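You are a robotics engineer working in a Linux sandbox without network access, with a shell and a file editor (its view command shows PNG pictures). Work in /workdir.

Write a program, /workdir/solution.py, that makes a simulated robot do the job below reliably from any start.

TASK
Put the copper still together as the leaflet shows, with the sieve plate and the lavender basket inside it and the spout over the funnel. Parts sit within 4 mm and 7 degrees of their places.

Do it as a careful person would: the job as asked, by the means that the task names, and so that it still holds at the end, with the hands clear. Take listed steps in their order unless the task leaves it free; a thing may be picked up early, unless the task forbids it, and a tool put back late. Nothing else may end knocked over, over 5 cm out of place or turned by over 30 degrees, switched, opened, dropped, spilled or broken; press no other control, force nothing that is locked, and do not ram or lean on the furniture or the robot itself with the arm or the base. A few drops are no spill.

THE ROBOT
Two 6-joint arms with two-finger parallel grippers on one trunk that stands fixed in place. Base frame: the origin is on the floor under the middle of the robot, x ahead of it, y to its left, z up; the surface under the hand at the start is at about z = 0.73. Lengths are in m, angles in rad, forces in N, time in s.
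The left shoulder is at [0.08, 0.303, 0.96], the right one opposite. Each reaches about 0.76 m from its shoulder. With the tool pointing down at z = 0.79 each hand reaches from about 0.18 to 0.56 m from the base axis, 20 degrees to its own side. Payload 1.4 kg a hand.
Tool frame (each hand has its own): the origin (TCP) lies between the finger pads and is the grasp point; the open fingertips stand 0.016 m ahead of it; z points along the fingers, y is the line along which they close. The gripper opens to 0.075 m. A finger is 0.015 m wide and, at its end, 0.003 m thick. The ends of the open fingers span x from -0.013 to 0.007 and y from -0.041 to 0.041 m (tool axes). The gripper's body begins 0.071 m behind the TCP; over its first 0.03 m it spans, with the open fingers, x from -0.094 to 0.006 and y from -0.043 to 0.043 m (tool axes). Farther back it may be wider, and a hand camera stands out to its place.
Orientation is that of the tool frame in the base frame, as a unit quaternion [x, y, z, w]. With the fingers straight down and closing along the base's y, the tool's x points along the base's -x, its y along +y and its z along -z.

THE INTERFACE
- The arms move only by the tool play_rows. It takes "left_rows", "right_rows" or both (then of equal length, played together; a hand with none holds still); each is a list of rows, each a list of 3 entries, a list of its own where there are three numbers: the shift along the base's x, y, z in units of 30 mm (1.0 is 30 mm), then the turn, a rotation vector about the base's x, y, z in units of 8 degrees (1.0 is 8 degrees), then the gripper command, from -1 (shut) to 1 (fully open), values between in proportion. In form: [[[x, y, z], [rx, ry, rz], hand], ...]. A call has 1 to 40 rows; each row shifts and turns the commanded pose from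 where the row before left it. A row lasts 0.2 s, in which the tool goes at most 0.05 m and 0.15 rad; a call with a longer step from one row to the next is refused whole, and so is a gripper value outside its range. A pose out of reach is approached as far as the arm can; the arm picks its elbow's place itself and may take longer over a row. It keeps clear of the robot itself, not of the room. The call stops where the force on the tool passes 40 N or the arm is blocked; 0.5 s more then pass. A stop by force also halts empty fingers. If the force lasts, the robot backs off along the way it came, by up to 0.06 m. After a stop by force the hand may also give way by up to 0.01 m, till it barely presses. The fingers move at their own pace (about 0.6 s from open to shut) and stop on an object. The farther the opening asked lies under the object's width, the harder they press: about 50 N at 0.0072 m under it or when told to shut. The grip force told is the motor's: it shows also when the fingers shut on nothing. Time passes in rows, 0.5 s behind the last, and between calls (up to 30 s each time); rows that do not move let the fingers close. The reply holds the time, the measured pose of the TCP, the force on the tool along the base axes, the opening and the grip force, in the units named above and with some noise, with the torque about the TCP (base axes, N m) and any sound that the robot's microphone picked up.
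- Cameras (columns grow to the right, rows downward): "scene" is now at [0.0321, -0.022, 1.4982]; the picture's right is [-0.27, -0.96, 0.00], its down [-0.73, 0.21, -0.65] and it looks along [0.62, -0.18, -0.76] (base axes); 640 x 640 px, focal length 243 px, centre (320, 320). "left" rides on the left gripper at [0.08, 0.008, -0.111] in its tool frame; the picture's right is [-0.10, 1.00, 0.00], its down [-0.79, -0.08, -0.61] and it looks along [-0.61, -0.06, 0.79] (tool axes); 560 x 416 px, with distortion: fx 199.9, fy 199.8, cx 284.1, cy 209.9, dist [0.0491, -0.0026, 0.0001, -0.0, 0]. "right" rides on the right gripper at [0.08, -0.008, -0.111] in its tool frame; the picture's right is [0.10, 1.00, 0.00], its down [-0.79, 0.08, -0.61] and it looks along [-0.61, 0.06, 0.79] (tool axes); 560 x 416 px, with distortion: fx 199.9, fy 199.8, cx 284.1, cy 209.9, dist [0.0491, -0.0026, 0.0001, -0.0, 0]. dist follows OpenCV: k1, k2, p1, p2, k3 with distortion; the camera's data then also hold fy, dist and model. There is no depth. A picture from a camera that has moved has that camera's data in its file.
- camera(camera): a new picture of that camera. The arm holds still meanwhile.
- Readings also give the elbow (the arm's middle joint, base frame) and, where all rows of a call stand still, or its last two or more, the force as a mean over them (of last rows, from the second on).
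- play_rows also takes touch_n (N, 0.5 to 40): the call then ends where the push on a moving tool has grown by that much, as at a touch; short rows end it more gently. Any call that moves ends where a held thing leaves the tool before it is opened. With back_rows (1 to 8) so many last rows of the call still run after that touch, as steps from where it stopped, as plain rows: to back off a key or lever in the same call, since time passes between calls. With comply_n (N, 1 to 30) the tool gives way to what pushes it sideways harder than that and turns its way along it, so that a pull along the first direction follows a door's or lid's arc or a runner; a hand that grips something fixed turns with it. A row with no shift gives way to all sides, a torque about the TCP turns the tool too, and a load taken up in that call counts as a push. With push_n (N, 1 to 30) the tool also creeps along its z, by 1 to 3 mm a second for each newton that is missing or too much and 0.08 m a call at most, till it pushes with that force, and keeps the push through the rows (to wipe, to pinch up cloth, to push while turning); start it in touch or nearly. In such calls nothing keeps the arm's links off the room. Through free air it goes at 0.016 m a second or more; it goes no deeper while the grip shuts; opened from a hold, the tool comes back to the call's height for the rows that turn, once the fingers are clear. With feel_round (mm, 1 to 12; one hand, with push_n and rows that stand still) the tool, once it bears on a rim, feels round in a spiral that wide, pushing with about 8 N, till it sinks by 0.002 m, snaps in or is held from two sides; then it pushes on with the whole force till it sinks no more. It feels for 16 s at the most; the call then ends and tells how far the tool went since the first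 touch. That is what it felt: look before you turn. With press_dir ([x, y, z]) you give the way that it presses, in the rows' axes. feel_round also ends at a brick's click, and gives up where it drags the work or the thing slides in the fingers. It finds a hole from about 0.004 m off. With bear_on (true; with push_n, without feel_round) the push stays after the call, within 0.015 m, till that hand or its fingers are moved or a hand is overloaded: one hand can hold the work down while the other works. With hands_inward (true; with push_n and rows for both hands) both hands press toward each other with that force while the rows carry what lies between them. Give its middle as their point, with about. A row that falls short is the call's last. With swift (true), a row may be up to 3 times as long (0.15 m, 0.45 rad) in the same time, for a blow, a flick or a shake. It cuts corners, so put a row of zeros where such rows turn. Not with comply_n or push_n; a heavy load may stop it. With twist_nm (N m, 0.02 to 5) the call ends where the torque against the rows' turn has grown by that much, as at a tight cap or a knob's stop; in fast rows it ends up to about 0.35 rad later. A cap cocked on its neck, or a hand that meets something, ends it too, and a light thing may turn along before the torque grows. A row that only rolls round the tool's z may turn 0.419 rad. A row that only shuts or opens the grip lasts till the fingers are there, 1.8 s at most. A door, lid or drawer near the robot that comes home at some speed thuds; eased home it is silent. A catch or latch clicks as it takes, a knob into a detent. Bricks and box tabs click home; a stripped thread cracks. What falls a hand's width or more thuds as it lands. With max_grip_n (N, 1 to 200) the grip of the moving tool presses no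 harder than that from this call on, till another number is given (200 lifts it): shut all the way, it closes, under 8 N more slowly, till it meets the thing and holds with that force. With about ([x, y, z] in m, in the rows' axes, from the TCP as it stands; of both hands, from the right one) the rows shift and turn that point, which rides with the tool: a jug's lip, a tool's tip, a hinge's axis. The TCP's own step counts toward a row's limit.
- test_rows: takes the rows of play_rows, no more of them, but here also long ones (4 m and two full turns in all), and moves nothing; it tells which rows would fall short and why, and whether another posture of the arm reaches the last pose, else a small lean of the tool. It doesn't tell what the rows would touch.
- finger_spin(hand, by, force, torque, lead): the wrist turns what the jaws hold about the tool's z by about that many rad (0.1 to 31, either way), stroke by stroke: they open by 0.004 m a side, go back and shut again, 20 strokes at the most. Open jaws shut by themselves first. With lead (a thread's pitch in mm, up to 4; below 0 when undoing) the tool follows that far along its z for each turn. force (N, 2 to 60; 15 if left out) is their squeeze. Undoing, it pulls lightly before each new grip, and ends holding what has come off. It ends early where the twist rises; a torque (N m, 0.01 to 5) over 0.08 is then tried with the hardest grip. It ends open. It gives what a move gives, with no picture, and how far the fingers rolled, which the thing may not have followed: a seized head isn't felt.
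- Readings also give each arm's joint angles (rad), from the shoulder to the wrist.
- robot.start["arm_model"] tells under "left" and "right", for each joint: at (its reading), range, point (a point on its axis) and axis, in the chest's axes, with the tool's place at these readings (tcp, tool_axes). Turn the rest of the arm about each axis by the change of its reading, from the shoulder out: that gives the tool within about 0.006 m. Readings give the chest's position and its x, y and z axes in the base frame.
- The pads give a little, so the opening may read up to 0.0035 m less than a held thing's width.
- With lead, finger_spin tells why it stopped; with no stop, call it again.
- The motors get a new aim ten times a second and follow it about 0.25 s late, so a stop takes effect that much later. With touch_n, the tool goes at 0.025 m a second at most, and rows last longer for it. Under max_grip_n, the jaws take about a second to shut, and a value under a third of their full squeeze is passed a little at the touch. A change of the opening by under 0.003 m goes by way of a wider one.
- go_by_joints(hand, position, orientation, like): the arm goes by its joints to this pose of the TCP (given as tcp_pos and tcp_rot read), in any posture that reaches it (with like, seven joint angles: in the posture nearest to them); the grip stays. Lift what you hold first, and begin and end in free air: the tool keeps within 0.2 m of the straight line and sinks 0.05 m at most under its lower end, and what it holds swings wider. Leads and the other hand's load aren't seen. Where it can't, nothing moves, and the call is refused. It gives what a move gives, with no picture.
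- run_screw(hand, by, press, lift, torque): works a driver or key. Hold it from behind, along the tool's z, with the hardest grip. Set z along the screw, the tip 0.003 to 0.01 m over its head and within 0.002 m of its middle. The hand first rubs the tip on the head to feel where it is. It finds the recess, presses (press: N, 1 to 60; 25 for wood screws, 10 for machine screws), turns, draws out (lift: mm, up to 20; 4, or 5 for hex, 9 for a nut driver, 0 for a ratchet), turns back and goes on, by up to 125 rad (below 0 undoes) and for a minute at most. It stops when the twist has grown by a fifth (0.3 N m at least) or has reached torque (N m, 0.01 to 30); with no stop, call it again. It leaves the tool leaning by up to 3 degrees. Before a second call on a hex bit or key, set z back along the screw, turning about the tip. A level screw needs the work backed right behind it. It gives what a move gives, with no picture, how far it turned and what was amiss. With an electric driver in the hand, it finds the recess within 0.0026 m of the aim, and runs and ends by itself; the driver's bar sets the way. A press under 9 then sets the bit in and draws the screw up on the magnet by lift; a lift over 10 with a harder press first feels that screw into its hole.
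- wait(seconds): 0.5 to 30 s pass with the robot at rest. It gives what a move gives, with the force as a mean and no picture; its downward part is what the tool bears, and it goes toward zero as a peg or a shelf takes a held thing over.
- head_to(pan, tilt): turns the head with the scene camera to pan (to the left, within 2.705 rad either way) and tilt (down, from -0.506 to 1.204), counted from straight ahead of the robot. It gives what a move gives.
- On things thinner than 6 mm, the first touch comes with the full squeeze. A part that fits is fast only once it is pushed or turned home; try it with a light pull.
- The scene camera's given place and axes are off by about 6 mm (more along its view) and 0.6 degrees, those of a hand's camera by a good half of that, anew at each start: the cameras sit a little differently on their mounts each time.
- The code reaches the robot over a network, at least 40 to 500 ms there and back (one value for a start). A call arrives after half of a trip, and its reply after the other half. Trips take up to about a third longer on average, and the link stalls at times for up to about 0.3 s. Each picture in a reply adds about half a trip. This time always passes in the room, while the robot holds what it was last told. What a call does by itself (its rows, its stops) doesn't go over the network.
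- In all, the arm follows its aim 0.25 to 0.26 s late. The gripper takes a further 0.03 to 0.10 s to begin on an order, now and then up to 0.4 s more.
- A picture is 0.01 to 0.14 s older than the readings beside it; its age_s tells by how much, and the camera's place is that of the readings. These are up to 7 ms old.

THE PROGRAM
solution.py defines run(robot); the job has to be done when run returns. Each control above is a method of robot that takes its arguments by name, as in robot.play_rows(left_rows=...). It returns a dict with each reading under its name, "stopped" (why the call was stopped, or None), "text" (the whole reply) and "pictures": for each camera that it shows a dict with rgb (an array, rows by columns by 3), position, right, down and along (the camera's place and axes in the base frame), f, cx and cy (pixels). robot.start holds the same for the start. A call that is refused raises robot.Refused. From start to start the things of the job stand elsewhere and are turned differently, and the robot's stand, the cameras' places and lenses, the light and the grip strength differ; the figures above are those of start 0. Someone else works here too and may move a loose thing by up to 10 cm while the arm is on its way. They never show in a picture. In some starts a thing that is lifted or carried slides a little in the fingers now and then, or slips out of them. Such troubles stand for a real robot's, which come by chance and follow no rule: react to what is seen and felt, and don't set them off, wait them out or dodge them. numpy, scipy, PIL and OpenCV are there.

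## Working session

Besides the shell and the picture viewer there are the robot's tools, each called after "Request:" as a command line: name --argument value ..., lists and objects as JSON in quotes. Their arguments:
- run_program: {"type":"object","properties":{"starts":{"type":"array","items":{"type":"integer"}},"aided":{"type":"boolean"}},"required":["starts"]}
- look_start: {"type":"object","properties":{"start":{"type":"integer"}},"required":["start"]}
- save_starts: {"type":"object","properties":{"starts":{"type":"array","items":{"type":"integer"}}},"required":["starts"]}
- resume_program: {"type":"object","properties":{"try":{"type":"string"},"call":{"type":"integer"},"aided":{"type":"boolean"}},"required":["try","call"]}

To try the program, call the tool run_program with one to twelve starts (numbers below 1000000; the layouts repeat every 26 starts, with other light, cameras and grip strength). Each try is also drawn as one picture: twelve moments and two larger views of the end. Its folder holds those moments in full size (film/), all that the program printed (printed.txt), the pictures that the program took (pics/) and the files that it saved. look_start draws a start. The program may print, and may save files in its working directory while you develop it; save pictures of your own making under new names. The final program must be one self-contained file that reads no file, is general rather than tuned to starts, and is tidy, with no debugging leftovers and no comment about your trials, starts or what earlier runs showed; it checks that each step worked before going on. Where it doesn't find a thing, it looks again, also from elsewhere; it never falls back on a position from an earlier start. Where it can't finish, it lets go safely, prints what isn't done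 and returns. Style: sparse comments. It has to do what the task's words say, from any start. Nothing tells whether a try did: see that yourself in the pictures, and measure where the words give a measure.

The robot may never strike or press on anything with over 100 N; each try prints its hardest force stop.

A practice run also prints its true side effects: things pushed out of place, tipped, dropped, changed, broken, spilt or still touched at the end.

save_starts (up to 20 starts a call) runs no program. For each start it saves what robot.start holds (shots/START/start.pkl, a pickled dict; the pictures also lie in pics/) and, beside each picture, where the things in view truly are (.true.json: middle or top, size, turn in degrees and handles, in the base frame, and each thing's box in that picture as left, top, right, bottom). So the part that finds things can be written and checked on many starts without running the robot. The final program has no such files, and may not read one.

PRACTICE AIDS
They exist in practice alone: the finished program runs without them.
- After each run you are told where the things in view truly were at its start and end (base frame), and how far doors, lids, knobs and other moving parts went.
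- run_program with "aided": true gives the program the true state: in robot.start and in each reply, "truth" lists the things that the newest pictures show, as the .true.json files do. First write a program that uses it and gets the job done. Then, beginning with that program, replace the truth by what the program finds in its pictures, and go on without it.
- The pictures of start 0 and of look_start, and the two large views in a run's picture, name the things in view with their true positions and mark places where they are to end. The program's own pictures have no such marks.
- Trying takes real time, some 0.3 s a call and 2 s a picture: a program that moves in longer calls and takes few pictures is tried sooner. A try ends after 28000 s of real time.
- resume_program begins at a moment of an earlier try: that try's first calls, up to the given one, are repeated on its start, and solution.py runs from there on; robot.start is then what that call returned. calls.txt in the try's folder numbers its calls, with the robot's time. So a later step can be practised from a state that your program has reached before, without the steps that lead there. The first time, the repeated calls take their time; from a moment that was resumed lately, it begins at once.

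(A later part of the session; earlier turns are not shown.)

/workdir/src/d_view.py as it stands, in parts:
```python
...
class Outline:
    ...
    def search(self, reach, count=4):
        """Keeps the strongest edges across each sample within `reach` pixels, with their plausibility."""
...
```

Request:
run_program --starts '[0,2,4,5,6,7]' --aided true

```text
start 0: the program ran to its end; ended at 279 s after 111 calls; force stops 0; side effects: none; picture: runs/016_start0/film.png
truly, at the start (base frame, m): still base middle [0.547, -0.224, 0.741], turned -89.0 degrees; spirit burner middle [0.412, -0.117, 0.746], turned -32.0 degrees; stove ring middle [0.446, 0.219, 0.754], turned -94.0 degrees; copper boiler middle [0.575, 0.1, 0.773], turned -95.0 degrees; sieve plate middle [0.398, -0.047, 0.751], turned 150.0 degrees; copper column middle [0.469, 0.005, 0.764], turned -95.0 degrees; lavender basket middle [0.371, -0.203, 0.749], turned -60.0 degrees; onion helmet middle [0.566, -0.004, 0.766], turned -95.0 degrees; square pillar middle [0.37, -0.443, 0.773], turned -87.0 degrees; blue receiving flask middle [0.343, -0.655, 0.754], turned -134.0 degrees; porcelain funnel middle [0.654, -0.378, 0.745], turned 126.0 degrees; cooling bucket middle [0.518, -0.496, 0.781], turned -166.0 degrees; cooling coil middle [0.465, -0.638, 0.769], turned 104.0 degrees; swan neck middle [0.591, -0.499, 0.782], turned -87.0 degrees; thermometer middle [0.348, -0.301, 0.745], turned -158.0 degrees; boiler board middle [0.479, 0.056, 0.736], turned -95.0 degrees
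truly, at the end (base frame, m): still base middle [0.547, -0.224, 0.741], turned -89.0 degrees; spirit burner middle [0.412, -0.117, 0.746], turned -32.0 degrees; stove ring middle [0.446, 0.219, 0.754], turned -94.0 degrees; copper boiler middle [0.575, 0.1, 0.773], turned -95.0 degrees; sieve plate middle [0.398, -0.047, 0.751], turned 150.0 degrees; copper column middle [0.469, 0.005, 0.764], turned -95.0 degrees; lavender basket middle [0.371, -0.203, 0.749], turned -60.0 degrees; onion helmet middle [0.566, -0.004, 0.766], turned -95.0 degrees; square pillar middle [0.37, -0.443, 0.773], turned -87.0 degrees; blue receiving flask middle [0.548, -0.321, 0.764], turned -52.0 degrees; porcelain funnel middle [0.654, -0.378, 0.745], turned 126.0 degrees; cooling bucket middle [0.518, -0.496, 0.781], turned -166.0 degrees; cooling coil middle [0.465, -0.638, 0.769], turned 104.0 degrees; swan neck middle [0.591, -0.499, 0.782], turned -87.0 degrees; thermometer middle [0.348, -0.301, 0.745], turned -158.0 degrees; cooler board middle [0.479, -0.506, 0.766], turned -87.0 degrees
not done: ['pillar', 'burner', 'funnel', 'stove', 'bucket', 'boiler', 'coil', 'sieve', 'column', 'basket', 'helmet', 'swan', 'thermometer'] {'flask': 2, 'recover': 2.9999999999999996, 'doubt flask': 1, 'pillar': 10, 'doubt pillar': 9}
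calls 111 real 372 cpu 69 mem 335

start 2: the program ran to its end; ended at 1172 s after 712 calls; force stops 0; side effects: none; picture: runs/016_start2/film.png
truly, at the start (base frame, m): still base middle [0.462, -0.161, 0.741], turned -89.0 degrees; spirit burner middle [0.355, 0.092, 0.758], turned -150.0 degrees; stove ring middle [0.352, 0.264, 0.754], turned 59.0 degrees; copper boiler middle [0.539, 0.29, 0.765], turned 81.0 degrees; sieve plate middle [0.298, 0.036, 0.755], turned 27.0 degrees; copper column middle [0.602, -0.031, 0.756], turned 115.0 degrees; lavender basket middle [0.36, -0.175, 0.749], turned 139.0 degrees; onion helmet middle [0.489, 0.062, 0.766], turned -95.0 degrees; square pillar middle [0.33, -0.39, 0.773], turned -90.0 degrees; blue receiving flask middle [0.323, -0.273, 0.754], turned 104.0 degrees; porcelain funnel middle [0.595, -0.512, 0.745], turned 21.0 degrees; cooling bucket middle [0.404, -0.506, 0.781], turned 93.0 degrees; cooling coil middle [0.592, -0.334, 0.775], turned -87.0 degrees; swan neck middle [0.547, -0.46, 0.782], turned -90.0 degrees; thermometer middle [0.29, -0.352, 0.745], turned -3.0 degrees; boiler board middle [0.401, 0.122, 0.736], turned -95.0 degrees
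truly, at the end (base frame, m): still base middle [0.462, -0.161, 0.741], turned -89.0 degrees; spirit burner middle [0.461, -0.075, 0.762], turned -157.0 degrees; stove ring middle [0.461, -0.075, 0.77], turned 0.0 degrees; copper boiler middle [0.461, -0.075, 0.823], turned 35.0 degrees; copper column middle [0.462, -0.074, 0.876], turned 96.0 degrees; onion helmet middle [0.463, -0.075, 0.922], turned -115.0 degrees; square pillar middle [0.463, -0.196, 0.773], turned -89.0 degrees; blue receiving flask middle [0.464, -0.259, 0.764], turned 103.0 degrees; porcelain funnel middle [0.465, -0.259, 0.791], turned 45.0 degrees; cooling bucket middle [0.464, -0.214, 0.837], turned -89.0 degrees; cooling coil middle [0.464, -0.196, 0.855], turned -51.0 degrees; swan neck middle [0.463, -0.135, 0.93], turned -90.0 degrees; thermometer middle [0.462, -0.076, 0.978], turned 107.0 degrees; cooler board middle [0.435, -0.46, 0.766], turned -90.0 degrees; boiler board middle [0.401, 0.122, 0.736], turned -95.0 degrees
not done: ['thermometer'] {'flask': 1, 'pillar': 1, 'burner': 1, 'funnel': 1, 'doubt coil': 2, 'stove': 1, 'bucket': 1, 'boiler': 1, 'coil': 3, 'recover': 2.6999999999999997, 'sieve': 1, 'column': 1, 'basket': 1, 'helmet': 1, 'doubt boiler': 1, 'swan': 1, 'thermometer': 10, 'doubt thermometer': 8, 'doubt base': 1}
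calls 712 real 1354 cpu 208 mem 351

start 4: the program ran to its end; ended at 1349 s after 764 calls; force stops 0; side effects: none; picture: runs/016_start4/film.png
truly, at the start (base frame, m): still base middle [0.474, -0.093, 0.741], turned -26.0 degrees; spirit burner middle [0.346, 0.217, 0.758], turned 6.0 degrees; stove ring middle [0.516, 0.304, 0.754], turned 50.0 degrees; copper boiler middle [0.621, 0.29, 0.768], turned 36.0 degrees; sieve plate middle [0.352, 0.307, 0.743], turned -147.0 degrees; copper column middle [0.48, 0.108, 0.764], turned -90.0 degrees; lavender basket middle [0.465, 0.196, 0.761], turned 75.0 degrees; onion helmet middle [0.577, 0.108, 0.766], turned -90.0 degrees; square pillar middle [0.381, -0.338, 0.773], turned -92.0 degrees; blue receiving flask middle [0.356, -0.56, 0.754], turned -163.0 degrees; porcelain funnel middle [0.581, -0.258, 0.745], turned -158.0 degrees; cooling bucket middle [0.455, -0.472, 0.781], turned -126.0 degrees; cooling coil middle [0.445, -0.263, 0.769], turned 0.0 degrees; swan neck middle [0.595, -0.417, 0.782], turned -92.0 degrees; thermometer middle [0.334, -0.245, 0.745], turned -117.0 degrees; cooler board middle [0.483, -0.413, 0.766], turned -92.0 degrees
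truly, at the end (base frame, m): still base middle [0.475, -0.093, 0.741], turned -26.0 degrees; spirit burner middle [0.397, -0.057, 0.762], turned -129.0 degrees; stove ring middle [0.398, -0.056, 0.77], turned 25.0 degrees; copper boiler middle [0.398, -0.057, 0.823], turned -34.0 degrees; copper column middle [0.397, -0.057, 0.876], turned -110.0 degrees; onion helmet middle [0.398, -0.057, 0.922], turned -116.0 degrees; square pillar middle [0.506, -0.108, 0.773], turned -116.0 degrees; blue receiving flask middle [0.563, -0.135, 0.764], turned -103.0 degrees; porcelain funnel middle [0.563, -0.135, 0.791], turned -138.0 degrees; cooling bucket middle [0.523, -0.116, 0.837], turned -26.0 degrees; cooling coil middle [0.508, -0.107, 0.855], turned 3.0 degrees; swan neck middle [0.452, -0.081, 0.93], turned -25.0 degrees; thermometer middle [0.398, -0.057, 0.977], turned -86.0 degrees; cooler board middle [0.483, -0.413, 0.766], turned -92.0 degrees; boiler board middle [0.485, 0.16, 0.736], turned -90.0 degrees
not done: [] {'flask': 1, 'pillar': 3, 'burner': 2, 'recover': 0.3, 'doubt burner': 1, 'funnel': 1, 'stove': 1, 'bucket': 1, 'boiler': 1, 'coil': 1, 'sieve': 1, 'column': 1, 'basket': 1, 'helmet': 1, 'swan': 1, 'thermometer': 1}
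calls 764 real 1531 cpu 179 mem 346

start 5: the program ran to its end; ended at 1202 s after 655 calls; force stops 0; side effects: none; picture: runs/016_start5/film.png
truly, at the start (base frame, m): still base middle [0.515, -0.225, 0.741], turned -90.0 degrees; spirit burner middle [0.474, 0.001, 0.756], turned -108.0 degrees; stove ring middle [0.355, 0.203, 0.754], turned -116.0 degrees; copper boiler middle [0.564, 0.104, 0.773], turned -91.0 degrees; sieve plate middle [0.489, 0.134, 0.755], turned -170.0 degrees; copper column middle [0.662, 0.208, 0.756], turned -131.0 degrees; lavender basket middle [0.612, -0.025, 0.761], turned -156.0 degrees; onion helmet middle [0.447, 0.221, 0.758], turned 82.0 degrees; square pillar middle [0.376, -0.44, 0.773], turned -90.0 degrees; blue receiving flask middle [0.472, -0.646, 0.754], turned 140.0 degrees; porcelain funnel middle [0.658, -0.215, 0.745], turned 31.0 degrees; cooling bucket middle [0.375, -0.242, 0.765], turned 172.0 degrees; cooling coil middle [0.446, -0.454, 0.785], turned -111.0 degrees; thermometer middle [0.367, -0.319, 0.745], turned -38.0 degrees; cooler board middle [0.482, -0.51, 0.766], turned -90.0 degrees; boiler board middle [0.471, 0.053, 0.736], turned -91.0 degrees
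truly, at the end (base frame, m): still base middle [0.515, -0.225, 0.741], turned -90.0 degrees; stove ring middle [0.516, -0.14, 0.77], turned -154.0 degrees; copper boiler middle [0.517, -0.14, 0.823], turned -103.0 degrees; copper column middle [0.518, -0.14, 0.876], turned -162.0 degrees; lavender basket middle [0.519, -0.14, 0.893], turned -148.0 degrees; onion helmet middle [0.519, -0.139, 0.922], turned 39.0 degrees; square pillar middle [0.515, -0.26, 0.773], turned -90.0 degrees; blue receiving flask middle [0.516, -0.322, 0.764], turned -175.0 degrees; porcelain funnel middle [0.517, -0.322, 0.791], turned 46.0 degrees; cooling bucket middle [0.516, -0.278, 0.837], turned -90.0 degrees; cooling coil middle [0.517, -0.26, 0.855], turned -102.0 degrees; swan neck middle [0.519, -0.199, 0.93], turned -91.0 degrees; thermometer middle [0.52, -0.14, 0.978], turned -10.0 degrees; cooler board middle [0.482, -0.51, 0.766], turned -90.0 degrees; boiler board middle [0.471, 0.052, 0.736], turned -91.0 degrees
not done: [] {'flask': 1, 'pillar': 1, 'burner': 3, 'funnel': 1, 'doubt base': 1, 'stove': 1, 'bucket': 1, 'boiler': 1, 'coil': 1, 'sieve': 1, 'column': 1, 'basket': 1, 'helmet': 1, 'swan': 1, 'thermometer': 2}
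calls 655 real 1352 cpu 150 mem 345

start 6: the program ran to its end; ended at 944 s after 578 calls; force stops 0; side effects: none; picture: runs/016_start6/film.png
truly, at the start (base frame, m): still base middle [0.415, -0.125, 0.741], turned -90.0 degrees; spirit burner middle [0.391, 0.127, 0.758], turned 166.0 degrees; stove ring middle [0.308, 0.165, 0.766], turned 167.0 degrees; copper boiler middle [0.587, 0.258, 0.765], turned -67.0 degrees; sieve plate middle [0.314, 0.003, 0.743], turned 119.0 degrees; copper column middle [0.528, -0.026, 0.756], turned 10.0 degrees; lavender basket middle [0.334, 0.287, 0.749], turned -166.0 degrees; onion helmet middle [0.477, 0.108, 0.766], turned -90.0 degrees; square pillar middle [0.28, -0.34, 0.773], turned -90.0 degrees; blue receiving flask middle [0.391, -0.335, 0.77], turned -78.0 degrees; porcelain funnel middle [0.558, -0.488, 0.745], turned 22.0 degrees; cooling bucket middle [0.376, -0.547, 0.767], turned -159.0 degrees; cooling coil middle [0.296, -0.222, 0.769], turned -41.0 degrees; swan neck middle [0.497, -0.41, 0.782], turned -90.0 degrees; thermometer middle [0.23, -0.358, 0.745], turned -56.0 degrees; boiler board middle [0.385, 0.16, 0.736], turned -90.0 degrees
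truly, at the end (base frame, m): still base middle [0.415, -0.125, 0.741], turned -90.0 degrees; spirit burner middle [0.416, -0.04, 0.762], turned 45.0 degrees; stove ring middle [0.415, -0.04, 0.77], turned 151.0 degrees; copper boiler middle [0.415, -0.04, 0.823], turned -113.0 degrees; copper column middle [0.415, -0.041, 0.876], turned -47.0 degrees; onion helmet middle [0.414, -0.04, 0.922], turned -113.0 degrees; square pillar middle [0.415, -0.16, 0.773], turned -90.0 degrees; blue receiving flask middle [0.416, -0.221, 0.764], turned -53.0 degrees; porcelain funnel middle [0.415, -0.221, 0.791], turned 46.0 degrees; cooling bucket middle [0.415, -0.178, 0.837], turned -90.0 degrees; cooling coil middle [0.414, -0.16, 0.855], turned -34.0 degrees; swan neck middle [0.413, -0.1, 0.93], turned -90.0 degrees; thermometer middle [0.414, -0.04, 0.978], turned 148.0 degrees; cooler board middle [0.385, -0.41, 0.766], turned -90.0 degrees; boiler board middle [0.385, 0.16, 0.736], turned -90.0 degrees
not done: [] {'flask': 1, 'pillar': 1, 'burner': 1, 'funnel': 1, 'stove': 1, 'bucket': 1, 'boiler': 1, 'coil': 1, 'sieve': 1, 'column': 1, 'basket': 1, 'helmet': 1, 'swan': 1, 'thermometer': 1}
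calls 578 real 1124 cpu 147 mem 337

start 7: the program ran to its end; ended at 1374 s after 745 calls; force stops 0; side effects: none; picture: runs/016_start7/film.png
truly, at the start (base frame, m): still base middle [0.532, -0.161, 0.741], turned -84.0 degrees; spirit burner middle [0.469, 0.234, 0.758], turned 89.0 degrees; stove ring middle [0.394, 0.292, 0.76], turned 83.0 degrees; copper boiler middle [0.575, 0.197, 0.773], turned -96.0 degrees; sieve plate middle [0.341, -0.012, 0.743], turned -131.0 degrees; copper column middle [0.603, 0.333, 0.756], turned 17.0 degrees; lavender basket middle [0.382, 0.203, 0.761], turned 111.0 degrees; onion helmet middle [0.564, 0.094, 0.766], turned -96.0 degrees; square pillar middle [0.37, -0.37, 0.773], turned -89.0 degrees; blue receiving flask middle [0.357, -0.232, 0.754], turned 94.0 degrees; porcelain funnel middle [0.418, -0.225, 0.745], turned -61.0 degrees; cooling bucket middle [0.446, -0.553, 0.768], turned 120.0 degrees; cooling coil middle [0.335, -0.567, 0.769], turned -3.0 degrees; swan neck middle [0.589, -0.434, 0.782], turned -89.0 degrees; thermometer middle [0.645, -0.264, 0.745], turned 179.0 degrees; cooler board middle [0.477, -0.438, 0.766], turned -89.0 degrees
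truly, at the end (base frame, m): still base middle [0.532, -0.161, 0.741], turned -84.0 degrees; stove ring middle [0.523, -0.077, 0.77], turned -21.0 degrees; copper boiler middle [0.523, -0.077, 0.823], turned -114.0 degrees; copper column middle [0.524, -0.076, 0.876], turned -22.0 degrees; onion helmet middle [0.524, -0.076, 0.922], turned -106.0 degrees; square pillar middle [0.536, -0.195, 0.773], turned -84.0 degrees; porcelain funnel middle [0.541, -0.256, 0.791], turned -71.0 degrees; cooling bucket middle [0.538, -0.213, 0.837], turned -85.0 degrees; cooling coil middle [0.537, -0.195, 0.855], turned 52.0 degrees; swan neck middle [0.53, -0.136, 0.93], turned -83.0 degrees; thermometer middle [0.522, -0.077, 0.977], turned -169.0 degrees; cooler board middle [0.477, -0.438, 0.766], turned -89.0 degrees; boiler board middle [0.477, 0.155, 0.736], turned -96.0 degrees
not done: [] {'flask': 1, 'pillar': 1, 'burner': 1, 'funnel': 2, 'stove': 1, 'bucket': 2, 'boiler': 2, 'coil': 1, 'sieve': 1, 'column': 2, 'basket': 1, 'helmet': 1, 'swan': 1, 'thermometer': 2, 'recover': 0.3, 'doubt thermometer': 1}
calls 745 real 1533 cpu 161 mem 344
```

```bash
cd /workdir; cat > dev/dg.py <<'E'
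import sys,re,glob
for d in sorted(glob.glob('/workdir/runs/%s'%sys.argv[1]),key=lambda d:int(d.split('start')[1])):
    L=open(d+'/notes.txt').read().split('\n');out=[];mis=[]
    for l in L:
        m=re.search(r'misfit ([\d.]+)',l);g=re.search(r'gap (-?[\d.]+)',l);s=re.search(r'slide\? ([\d.]+) -> ([\d.]+)',l)
        if m: mis.append(l.split()[1][:3]+m[1])
        if 'SETBACK' in l or 'found' in l or 'relay' in l or (g and not -3<float(g[1])<3) or (s and float(s[2])>float(s[1])+.02):
            out.append(re.sub(r' +',' ',re.sub(r'np.float64\(([\d.]{4})\d*\)',r'\1',re.sub(r' F-?\d.*','',l.replace('base     SETBACK','!')))).strip()[:110])
    print('==',d.split('/')[-1],' '.join(mis));print('  '+' ; '.join(out[:int(sys.argv[2]) if sys.argv[2:] else 25]))
E
python dev/dg.py '016*' 14; sed -n 1,24p runs/016_start0/notes.txt
```

```text
== 016_start0 fla1.1
  31 ! the flask is not where it was ; 37 flask found {'flask': (0.66, 0.66, 0.56)} ; 74 ! no way to take the pillar ; 78 ! no way to take the pillar ; 82 ! no way to take the pillar ; 86 ! no way to take the pillar ; 90 ! no way to take the pillar ; 94 ! no way to take the pillar ; 98 ! no way to take the pillar ; 102 ! no way to take the pillar ; 106 ! no way to take the pillar ; 110 ! no way to take the pillar
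== 016_start2 fla0.6 pil0.5 bur0.6 fun1.2 sto0.8 buc2.0 boi0.8 coi1.6 sie0.9 col0.9 bas0.8 hel0.9 swa0.9 the389.5
  149 burner pressed gap 4.0 of 6.1 owed 8.7 ; 209 coil found {'coil': (0.63, 0.66, 0.5)} ; 286 boiler slide? 0.52 -> 0.64 [ 4.7 -0.3 -1.8 -0.2 -2.6 0. ] ; 317 coil found {'coil': (0.63, 0.63, 0.5)} ; 334 ! the coil slipped out of the fingers ; 341 coil found {'coil': (0.59, 0.60, 0.56)} ; 460 column pressed gap 6.1 of 16.6 owed 7.1 ; 644 thermometer pressed gap 8.0 of 11.0 owed 7.2 ; 661 thermometer found {'thermometer': (0.40, 0.31, 0.38)} ; 661 ! no way to take the thermometer ; 668 thermometer found {'thermometer': (0.43, 0.46, 0.38)} ; 672 ! no way to take the thermometer ; 679 thermometer found {'thermometer': (0.40, 0.44, 0.44)} ; 679 ! no way to take the thermometer
== 016_start4 fla1.4 pil1.0 bur0.6 fun1.0 sto0.8 buc1.5 boi1.2 coi1.8 sie1.1 col1.2 bas1.1 hel0.9 swa1.6 the2.5
  62 flask pressed gap 6.3 of 6.1 owed 8.3 ; 72 flask pressed gap 5.8 of 6.1 owed 7.4 ; 137 pillar pressed gap 11.4 of 12.1 owed 8.3 ; 156 pillar pressed gap 11.5 of 12.1 owed 10.2 ; 175 pillar pressed gap 11.7 of 12.1 owed 8.5 ; 186 pillar pressed gap 9.5 of 11.7 owed 8.3 ; 193 pillar found {'pillar': (0.73, 0.73, 0.5)} ; 193 pillar plan right c19.3 lean 30 60 relay t0 ; 251 pillar pressed gap 10.5 of 12.1 owed 9.6 ; 270 pillar pressed gap 11.1 of 12.1 owed 9.5 ; 301 ! the burner is not where it was ; 307 burner found {'burner': (0.59, 0.61, 0.56)} ; 691 swan pressed gap 7.6 of 9.1 owed 7.6 ; 739 thermometer pressed gap -5.0 of 11.0 owed 5.4
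== 016_start5 fla0.8 pil1.0 bur0.8 fun1.6 sto1.1 buc1.5 boi1.4 coi1.9 sie1.0 col1.7 bas1.4 hel1.3 swa2.0 the5.6 the2.9
  186 burner pressed gap 3.0 of 6.1 owed 8.3 ; 617 thermometer pressed gap -3.9 of 11.1 owed 6.4 ; 648 thermometer pressed gap -3.4 of 11.1 owed 4.9
== 016_start6 fla1.5 pil1.4 bur1.2 fun0.6 sto1.1 buc1.8 boi0.8 coi1.9 sie1.1 col1.2 bas0.6 hel0.5 swa0.5 the2.3
  318 coil slide? 0.45 -> 0.48 [-5.2 -2.9 0. -2.1 3.8 -0. ] ; 321 coil slide? 0.50 -> 0.59 [ 6.5 2.8 -0.1 1.9 -4.5 0. ] ; 559 thermometer pressed gap -5.5 of 11.0 owed 7.1
== 016_start7 fla2.2 pil1.6 bur1.1 fun1.4 sto0.8 buc1.9 boi0.6 coi2.3 sie0.8 bas1.8 hel0.7 swa0.9 the3.1
  44 flask slide? 0.65 -> 0.69 [ 2.6 0.8 -1.5 0.7 -2.1 -0. ] ; 177 funnel pressed gap 7.0 of 12.1 owed 7.1 ; 191 funnel pressed gap 7.5 of 12.1 owed 8.1 ; 192 funnel slide? 0.54 -> 0.57 [-0.6 0. -1.2 -0.3 2.6 0. ] ; 205 funnel pressed gap 12.1 of 12.1 owed 8.4 ; 223 funnel pressed gap 3.3 of 12.1 owed 7.1 ; 265 funnel pressed gap 11.5 of 12.1 owed 9.1 ; 468 coil pressed gap 3.2 of 57.8 owed 9.5 ; 574 column found {} ; 580 column found {'column': (0.59, 0.59, 0.56)} ; 704 ! the thermometer is not where it was
 27 flask    plan right c4.3 lean 20 20 True
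 29 flask    inspect   F1 0 0 w52 | flas 0.71/65 | abs t0 b-t 8.1 2.3 -0.2 t0.0
 31 flask    hover     e-0.0 -2.3 58.9 r0.1 F-2 0 -0 w52 | flas 0.01/83 | abs t0 b-t 25.0 60.3 -0.1 t0.0
 31 base     SETBACK the flask is not where it was
 33 flask    inspect   F0 -0 -0 w52 | flas 0.02/68 | abs t0 b-t 25.0 60.1 -0.0 t0.1
 35 flask    inspect   F-1 1 0 w52 | flas 0.01/65 | abs t0 b-t 25.0 59.9 0.2 t0.3
 37 flask    inspect   F-0 0 0 w52 | flas 0.03/68 base 0.59/40 | abs t0 b-t 24.9 59.7 0.0 t0.2
 37 flask    found {'flask': (np.float64(0.6649760236929427), np.float64(0.6630081159457928), 0.56)}
 37 flask    plan right c4.5 lean 30 30 True
 39 flask    inspect   F0 1 -1 w52 | flas 0.74/67 | abs t0 b-t 8.3 2.5 -0.0 t0.0
 41 flask    hover     e3.0 0.7 35.2 r0.4 F1 -0 1 w52 | flas 0.79/96 | abs t0 b-t 8.4 2.6 -0.0 t0.0
 44 flask    at grasp  e-0.4 -0.0 1.7 r0.2 F0 0 1 w52 | flas 0.79/101 | abs t0 b-t 8.5 2.7 -0.1 t0.1
 46 flask    shut 33.0 of 34.0 e-1.5 0.5 -1.5 r0.4
 48 flask    lifted    F0 1 -0 w33 | flas 0.78/82 | abs t1 b-t 9.4 3.1 -0.3 t2.5
 50 flask    over      e-2.0 -6.1 35.8 r1.1 F-0 -1 1 w33 | flas 0.78/82 base 0.80/318 | true -1 -103 59 t2 b-t 0.8 -0.1 -0.1 t0.8
 52 flask    near      e0.5 0.7 15.3 r0.7 F-2 -0 1 w33 | flas 0.79/82 base 0.79/298 | true 2 -96 38 t2 b-t 0.3 -0.2 0.3 t0.6
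 58 flask    aligned 6 e0.0 0.8 4.1 r0.1 F1 0 -0 w33
 59 flask    near      e-1.7 0.7 9.7 r0.1 F1 0 -0 w33 | flas 0.79/82 base 0.78/296 | true -1 -96 33 t1 b-t 1.1 -0.3 -0.3 t0.1
 65 flask    aligned 6 e-1.3 -1.0 1.9 r0.2 F0 -1 0 w33
 68 flask    pressed gap 0.3 of 6.1 owed 4.3 F-0 1 3 w33
 69 flask    down      e-0.5 -0.8 0.3 r0.1 F-0 1 3 w33 | flas 0.73/53 base 0.76/290 | true 0 -97 23 t1 b-t 1.3 -0.8 0.2 t0.1
 72 flask    left      F1 -1 -1 w46 | flas 0.78/64 base 0.80/317 | true 1 -97 23 t0 b-t 1.7 -0.7 -0.8 t2.2
 74 flask    inspect   F0 0 0 w46 | flas 0.73/54 base 0.78/251 | true 1 -97 23 t0 b-t 0.4 -0.9 0.4 t1.2
 74 flask    misfit 1.1
```

```bash
cd /workdir; sed -n 25,28p runs/016_start0/notes.txt; echo; grep -E ' (pillar|flask) ' runs/016_start4/notes.txt | sed -n 6,52p | cut -c1-170; echo; grep -E 'thermom' runs/016_start2/notes.txt | sed -n 6,22p| cut -c1-170
```

```text
 74 base     SETBACK no way to take the pillar
 76 pillar   inspect   F-0 -1 -0 w46 | pill 0.65/17 | abs t0 b-t 152.6 558.1 -40.4 t89.9
 78 pillar   inspect   F-0 -1 -0 w46 | pill 0.81/16 base 0.77/128 | abs t0 b-t 152.7 558.3 -40.5 t90.2
 78 base     SETBACK no way to take the pillar

 45 flask    slide? 0.67 -> 0.68 [ 1.8 -1.6 -1.1 -2.3 -2.8 -0. ] F0 1 -2 w33
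 45 flask    lifted    F0 1 -2 w33 | flas 0.67/79 | abs t0 b-t 8.3 4.3 0.0 t2.6
 47 flask    over      e2.4 -2.2 33.4 r1.8 F-2 0 -1 w33 | flas 0.73/81 base 0.76/150 | true 91 -45 55 t4 b-t -0.8 1.6 1.2 t1.7
 49 flask    near      e-1.6 -1.5 13.9 r0.3 F-0 -0 -0 w33 | flas 0.75/81 base 0.74/146 | true 87 -44 36 t2 b-t -0.9 1.1 0.6 t0.3
 55 flask    aligned 6 e-0.6 1.1 1.1 r0.2 F1 -0 -1 w33
 56 flask    near      e0.7 1.7 6.9 r0.2 F1 -0 -1 w33 | flas 0.76/80 base 0.75/144 | true 89 -41 29 t2 b-t -0.5 1.3 0.6 t0.2
 59 flask    aligned 3 e0.4 0.0 4.0 r0.1 F-0 0 -1 w33
 62 flask    pressed gap 6.3 of 6.1 owed 8.3 F-1 0 1 w33
 63 flask    down      e2.0 1.1 6.1 r0.3 F-1 0 1 w33 | flas 0.78/75 base 0.73/146 | true 90 -42 29 t2 b-t -0.3 1.5 -0.2 t0.3
 65 flask    near      e-1.7 -0.3 6.1 r0.8 F-1 0 -1 w33 | flas 0.79/81 base 0.71/148 | true 86 -43 29 t1 b-t -0.2 1.1 -0.2 t0.8
 67 flask    aligned 2 e-0.2 -0.1 4.5 r0.2 F-0 -0 -1 w33
 68 flask    near      e1.1 0.3 10.3 r0.1 F-0 -0 -1 w33 | flas 0.80/80 base 0.76/144 | true 89 -43 33 t2 b-t -0.3 1.7 -0.1 t0.1
 69 flask    aligned 1 e-0.2 -0.3 4.3 r0.1 F1 0 -0 w33
 72 flask    pressed gap 5.8 of 6.1 owed 7.4 F-1 -1 -0 w33
 73 flask    down      e3.2 -0.2 6.2 r0.6 F-1 -1 -0 w33 | flas 0.78/74 base 0.75/143 | true 91 -43 29 t2 b-t -0.1 1.2 -0.1 t0.6
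 75 flask    near      e-0.4 -1.4 5.9 r0.3 F2 0 -1 w33 | flas 0.79/74 base 0.72/148 | true 87 -44 28 t2 b-t 0.2 1.0 0.4 t0.2
 78 flask    aligned 3 e0.0 0.2 6.6 r0.3 F0 0 -1 w33
 79 flask    near      e1.4 1.0 12.6 r0.2 F0 0 -1 w33 | flas 0.79/78 base 0.76/145 | true 89 -42 35 t2 b-t 0.0 1.4 0.1 t0.1
 85 flask    aligned 6 e-0.4 0.1 0.8 r0.2 F-0 -0 -0 w33
 88 flask    pressed gap 0.5 of 6.1 owed 5.6 F-1 -1 1 w33
 89 flask    down      e0.9 0.8 0.8 r0.8 F-1 -1 1 w33 | flas 0.77/53 base 0.72/150 | true 89 -42 23 t1 b-t -0.5 1.1 0.3 t0.8
 92 flask    left      F0 1 -0 w46 | flas 0.76/63 base 0.74/160 | true 89 -42 23 t0 b-t -1.1 0.9 0.8 t1.3
 94 flask    inspect   F1 1 0 w46 | flas 0.73/47 base 0.67/175 | true 89 -42 23 t0 b-t -0.7 1.2 0.0 t1.2
 94 flask    misfit 1.4
 94 pillar   plan right c3.7 lean 10 10 True
 96 pillar   inspect   F-4 1 -0 w37 | pill 0.67/49 base 0.75/250 | abs t0 b-t 5.2 1.6 0.3 t0.0
 98 pillar   hover     e1.3 -0.6 40.2 r0.4 F1 0 0 w37 | pill 0.73/78 base 0.73/221 | abs t0 b-t 5.1 1.5 0.2 t0.0
102 pillar   at grasp  e-0.0 0.4 -0.8 r0.7 F0 0 1 w37 | pill 0.68/76 base 0.72/180 | abs t0 b-t 5.4 1.6 0.2 t0.1
103 pillar   shut 17.7 of 18.0 e-0.3 0.3 -1.1 r0.5
105 pillar   lifted    F-0 0 -0 w18 | pill 0.72/95 base 0.73/227 | abs t0 b-t 6.5 2.5 -0.5 t0.6
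107 pillar   over      e-0.7 -0.9 41.2 r0.3 F-1 -0 0 w18 | pill 0.72/95 base 0.76/181 | true 31 -17 73 t1 b-t 0.1 1.0 0.1 t0.3
109 pillar   near      e1.0 -0.1 22.7 r0.5 F-1 -1 0 w18 | pill 0.70/95 base 0.75/176 | true 33 -16 55 t1 b-t -0.1 0.9 -0.4 t0.5
112 pillar   aligned 3 e-0.4 0.2 4.2 r0.1 F-1 -0 -0 w18
113 pillar   near      e1.2 0.7 16.3 r0.6 F-1 -0 -0 w18 | pill 0.71/95 base 0.74/174 | true 33 -15 48 t0 b-t -0.0 0.8 0.2 t0.3
114 pillar   aligned 1 e-0.6 -0.1 4.3 r0.3 F-0 -0 -0 w18
119 pillar   pressed gap -0.3 of 12.1 owed 3.8 F2 0 3 w18
120 pillar   down      e1.0 -0.1 -0.8 r4.5 F2 0 3 w18 | pill 0.70/76 base 0.75/158 | true 32 -15 32 t0 b-t -2.1 0.8 -0.8 t4.5
122 pillar   near      e-2.8 1.0 9.4 r1.5 F1 1 -0 w18 | pill 0.71/84 base 0.76/166 | true 30 -15 42 t3 b-t -2.1 1.4 -0.7 t1.4
128 pillar   aligned 6 e0.4 0.6 6.9 r0.1 F1 0 0 w18
129 pillar   near      e2.0 1.5 19.5 r0.3 F1 0 0 w18 | pill 0.63/101 base 0.76/171 | true 36 -15 52 t4 b-t -2.4 1.5 -0.7 t0.1
134 pillar   aligned 5 e-0.3 0.3 2.9 r0.1 F-1 -0 1 w18
137 pillar   pressed gap 11.4 of 12.1 owed 8.3 F-1 -0 1 w18
138 pillar   down      e2.7 1.0 12.0 r0.2 F-1 -0 1 w18 | pill 0.68/86 base 0.76/170 | true 37 -15 44 t5 b-t -2.6 1.1 -0.2 t0.2
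140 pillar   near      e-1.0 -0.9 11.7 r0.8 F1 -0 0 w18 | pill 0.67/87 base 0.77/162 | true 33 -17 44 t4 b-t -2.9 1.1 -0.5 t0.8
146 pillar   aligned 6 e0.5 0.1 5.4 r0.3 F-0 -1 1 w18
147 pillar   near      e2.0 0.4 17.7 r0.4 F-0 -1 1 w18 | pill 0.66/81 base 0.76/169 | true 37 -16 50 t5 b-t -3.3 1.4 -0.6 t0.2
153 pillar   aligned 6 e-0.5 -0.1 1.2 r0.2 F0 0 -0 w18

629 thermometer lifted    F0 -0 -1 w24 | ther 0.73/84 | abs t1 b-t -2.4 -1.7 -0.3 t1.2
631 thermometer over      e2.1 -0.7 38.0 r0.8 F0 0 -1 w24 | ther 0.67/84 swan 0.68/145 | true 2 59 89 t1 b-t 0.5 -0.2 -1.3 t0.7
633 thermometer near      e-0.5 1.4 15.0 r1.0 F1 1 0 w24 | ther 0.63/84 swan 0.68/162 | true -1 61 66 t2 b-t 0.3 -0.1 -1.3 t1.0
639 thermometer aligned 6 e1.1 -0.3 4.8 r0.1 F1 -1 1 w24
640 thermometer near      e2.0 0.9 15.8 r0.4 F1 -1 1 w24 | ther 0.66/85 swan 0.68/162 | true 1 60 67 t1 b-t 1.2 0.4 -1.4 t0.4
641 thermometer aligned 1 e0.0 0.1 3.5 r0.6 F0 1 0 w24
644 thermometer pressed gap 8.0 of 11.0 owed 7.2 F-0 -0 -0 w24
645 thermometer down      e-0.6 0.0 9.5 r0.2 F-0 -0 -0 w24 | ther 0.59/85 swan 0.74/170 | true 1 60 59 t0 b-t -0.7 -0.2 0.0 t0.2
647 thermometer near      e-0.2 0.1 15.8 r0.4 F-2 0 -1 w24 | ther 0.63/87 swan 0.71/160 | true 1 60 66 t0 b-t -0.4 -0.2 -0.6 t0.3
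647 thermometer aligned 0 e-0.2 0.1 4.8 r0.4 F-2 0 -1 w24
648 thermometer near      e-0.1 0.1 15.8 r0.4 F-2 0 -1 w24 | ther 0.61/87 swan 0.70/162 | true 1 60 66 t0 b-t -0.3 -0.2 -0.7 t0.4
648 thermometer aligned 0 e-0.1 0.1 4.8 r0.4 F-2 0 -1 w24
653 thermometer pressed gap -1.4 of 11.0 owed 4.3 F2 0 3 w24
654 thermometer down      e2.4 1.8 -1.9 r1.4 F2 0 3 w24 | ther 0.66/72 swan 0.34/172 | true 2 59 47 t1 b-t 3.4 2.4 1.1 t1.4
657 thermometer left      F-0 0 -0 w37 | ther 0.32/90 swan 0.52/145 | true -1 59 48 t7 b-t 4.6 4.7 1.3 t1.9
659 thermometer inspect   F0 -0 1 w37 | ther 0.47/67 swan 0.63/166 | true -1 59 48 t7 b-t 2.7 3.7 2.7 t1.7
661 thermometer inspect   F0 0 -0 w37 | ther 0.19/66 swan 0.54/111 | true -1 59 48 t7 b-t 3.1 3.8 2.7 t0.5
```

```bash
cd /workdir; ls; ls src dev runs; wc -l src/*.py; cat solution.py; cat dev/core.py; cat dev/spy.py
```

```text
dev
lay.py
pics
runs
shots
solution.py
src
start0
dev:
__pycache__
arm3.py
cal1.py
calib0.py
cls.py
colours.pkl
colours.py
core.py
crops.py
data.py
dg.py
errfit.py
errfit2.py
errfit3.py
ex.py
fit1.pkl
fitfinger.py
fitshape.py
gr.py
info1.pkl
kin0.py
lag.py
m.py
mont.py
mont2.py
ov.py
ov2.py
room.py
room2.py
room3.py
room4.py
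sfm.py
shapes0.py
show.py
spy.py
src_v1
stub.py
t_b2.py
t_big.py
t_g.py
t_plan.py
t_plan2.py
t_plan3.py
t_seed.py
t_small.py
t_small0.py
t_zoom.py
truths.pkl
x_fric.py

runs:
002_start1
004_start0
005_start0
006_start0
006_start13
006_start15
007_start0
007_start13
007_start14
007_start15
007_start16
007_start17
007_start19
008_start0
009_start0
010_start0
011_start23
011_start3
011_start8
012_start0
012_start1
012_start10
012_start11
012_start12
012_start13
012_start2
012_start4
012_start5
012_start6
012_start7
012_start9
013_start14
013_start15
013_start16
013_start17
013_start18
013_start19
013_start20
013_start21
013_start22
013_start24
013_start25
014_start2
014_start4
015_start0
016_start0
016_start2
016_start4
016_start5
016_start6
016_start7

src:
a_geom.py
b_arm.py
c_shapes.py
d_view.py
e_belief.py
f_rig.py
g_find.py
h_world.py
i_plan.py
j_task.py
   337 src/a_geom.py
    78 src/b_arm.py
   105 src/c_shapes.py
   172 src/d_view.py
   242 src/e_belief.py
    63 src/f_rig.py
   147 src/g_find.py
   287 src/h_world.py
   283 src/i_plan.py
   454 src/j_task.py
  2168 total
import sys,os; os.environ['OMP_NUM_THREADS']=os.environ['OPENBLAS_NUM_THREADS']='1'; sys.path.insert(0,'/workdir/dev')
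from spy import *
def run(robot): go(robot)
for _f in ['a_geom','b_arm','c_shapes','d_view','e_belief','f_rig','g_find','h_world','i_plan','j_task']: exec(compile(open(f'/workdir/src/{_f}.py').read(),_f+'.py','exec'))
np.set_printoptions(precision=4,suppress=True,linewidth=170)
from core import *
import pickle,time,traceback,resource
from shapes0 import NAMES,truth_pose
from show import draw
class Spy:
    def __init__(s,r): s.r=r;s.start=r.start;s.truth={};s.fresh={};s.log=open('log.pkl','wb');s.absorb(r.start);s.n=0
    def absorb(s,r):
        if r.get('truth'):
            s.fresh={NAMES.get(t['name'],t['name']):t for t in r['truth']};s.truth.update(s.fresh)
    def __getattr__(s,n):
        def f(**k):
            r=getattr(s.r,n)(**k);s.n+=1
            if n=='camera': s.absorb(r);s.last=r
            pickle.dump((n,k,{a:b for a,b in r.items() if a not in('pictures','truth')}),s.log);s.log.flush()
            return r
        return f
class Dev(Builder):
    def __init__(s,robot):
        s.spy=Spy(robot);s.out=open('notes.txt','w');s.rec=open('rec.pkl','wb');s.t0=time.time();super().__init__(s.spy)
    def say(s,*a): print(*a,file=s.out,flush=True)
    def note(s,tag,name,view=None,err=None):
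        B=s.belief;h=B.holder.get(name) or (view.name if view is not None and view.name in HANDS else None)
        o='%3d %-8s %-9s'%(s.spy.n,name,tag)
        if err is not None: o+=' e%s'%' '.join('%.1f'%x for x in err[:3]*1e3)+' r%.1f'%(norm(err[3:])/DEG)
        if h: o+=' F%s w%.0f'%(' '.join('%.0f'%x for x in s.rig.reading[h+'_contact_force']),s.rig.width(h)*1e3)
        if view is not None:
            par=PARTS[name].parent if name in PARTS else 'base';F=s.spy.fresh
            o+=' | '+' '.join('%s %.2f/%d'%(n[:4],*view.seen[n]) for n in (name,par) if n in view.seen)
            low=['%s %.2f/%d'%(n,*v) for n,v in view.seen.items() if v[0]<.33 and v[1]>30 and n in PARTS and n!=name]
            if name in F and name in B.pose:
                mid=lambda n:np.array([{'bucket':.0185,'swan':-.0005}.get(n,0),0,F[n]['size'][2]/2])
                ref=par if par in F and par in B.pose and norm(np.array(F[name]['centre'])-F[par]['centre'])<.15 else None
                if ref:
                    tru=np.array(F[name]['centre'])-F[par]['centre'];bel=apply(B.world(name),mid(name))-apply(B.world(par),mid(par))
                    o+=' | true %s t%d b-t %s t%.1f'%(' '.join('%.0f'%x for x in tru*1e3),F[name]['tilt'],' '.join('%.1f'%x for x in (bel-tru)*1e3),tilt_of(B.world(name))/DEG)
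                else: o+=' | abs t%d b-t %s t%.1f'%(F[name]['tilt'],' '.join('%.1f'%x for x in (apply(B.world(name),mid(name))-F[name]['centre'])*1e3),tilt_of(B.world(name))/DEG)
            if low: o+=' LOW '+', '.join(low)
            cv2.imwrite('v%03d_%s_%s.jpg'%(s.spy.n,name,tag.split()[0]),draw(view,2)[::-1,::-1] if view.name in HANDS else draw(view,2))
            pickle.dump(dict(n=s.spy.n,tag=tag,name=name,pic={k:v for k,v in s.spy.last['pictures'][view.name].items() if k!='rgb'},cam=view.name,pose=view.pose,width=view.width,q=view.q,white=view.white,things={n:B.world(n) for n in B.pose},holder=dict(B.holder),tools={h:B.tool(h) for h in HANDS},truth=dict(s.spy.fresh),seen=view.seen),s.rec);s.rec.flush()
        s.say(o)
    def finish(s):
        print('calls',s.spy.n,'real %.0f cpu %.0f mem %d'%(time.time()-s.t0,time.process_time(),resource.getrusage(0).ru_maxrss/1e3))
def go(robot,cls=Dev):
    d=cls(robot)
    try: d.build()
    except Exception: print(traceback.format_exc()[-700:])
    d.finish()
```

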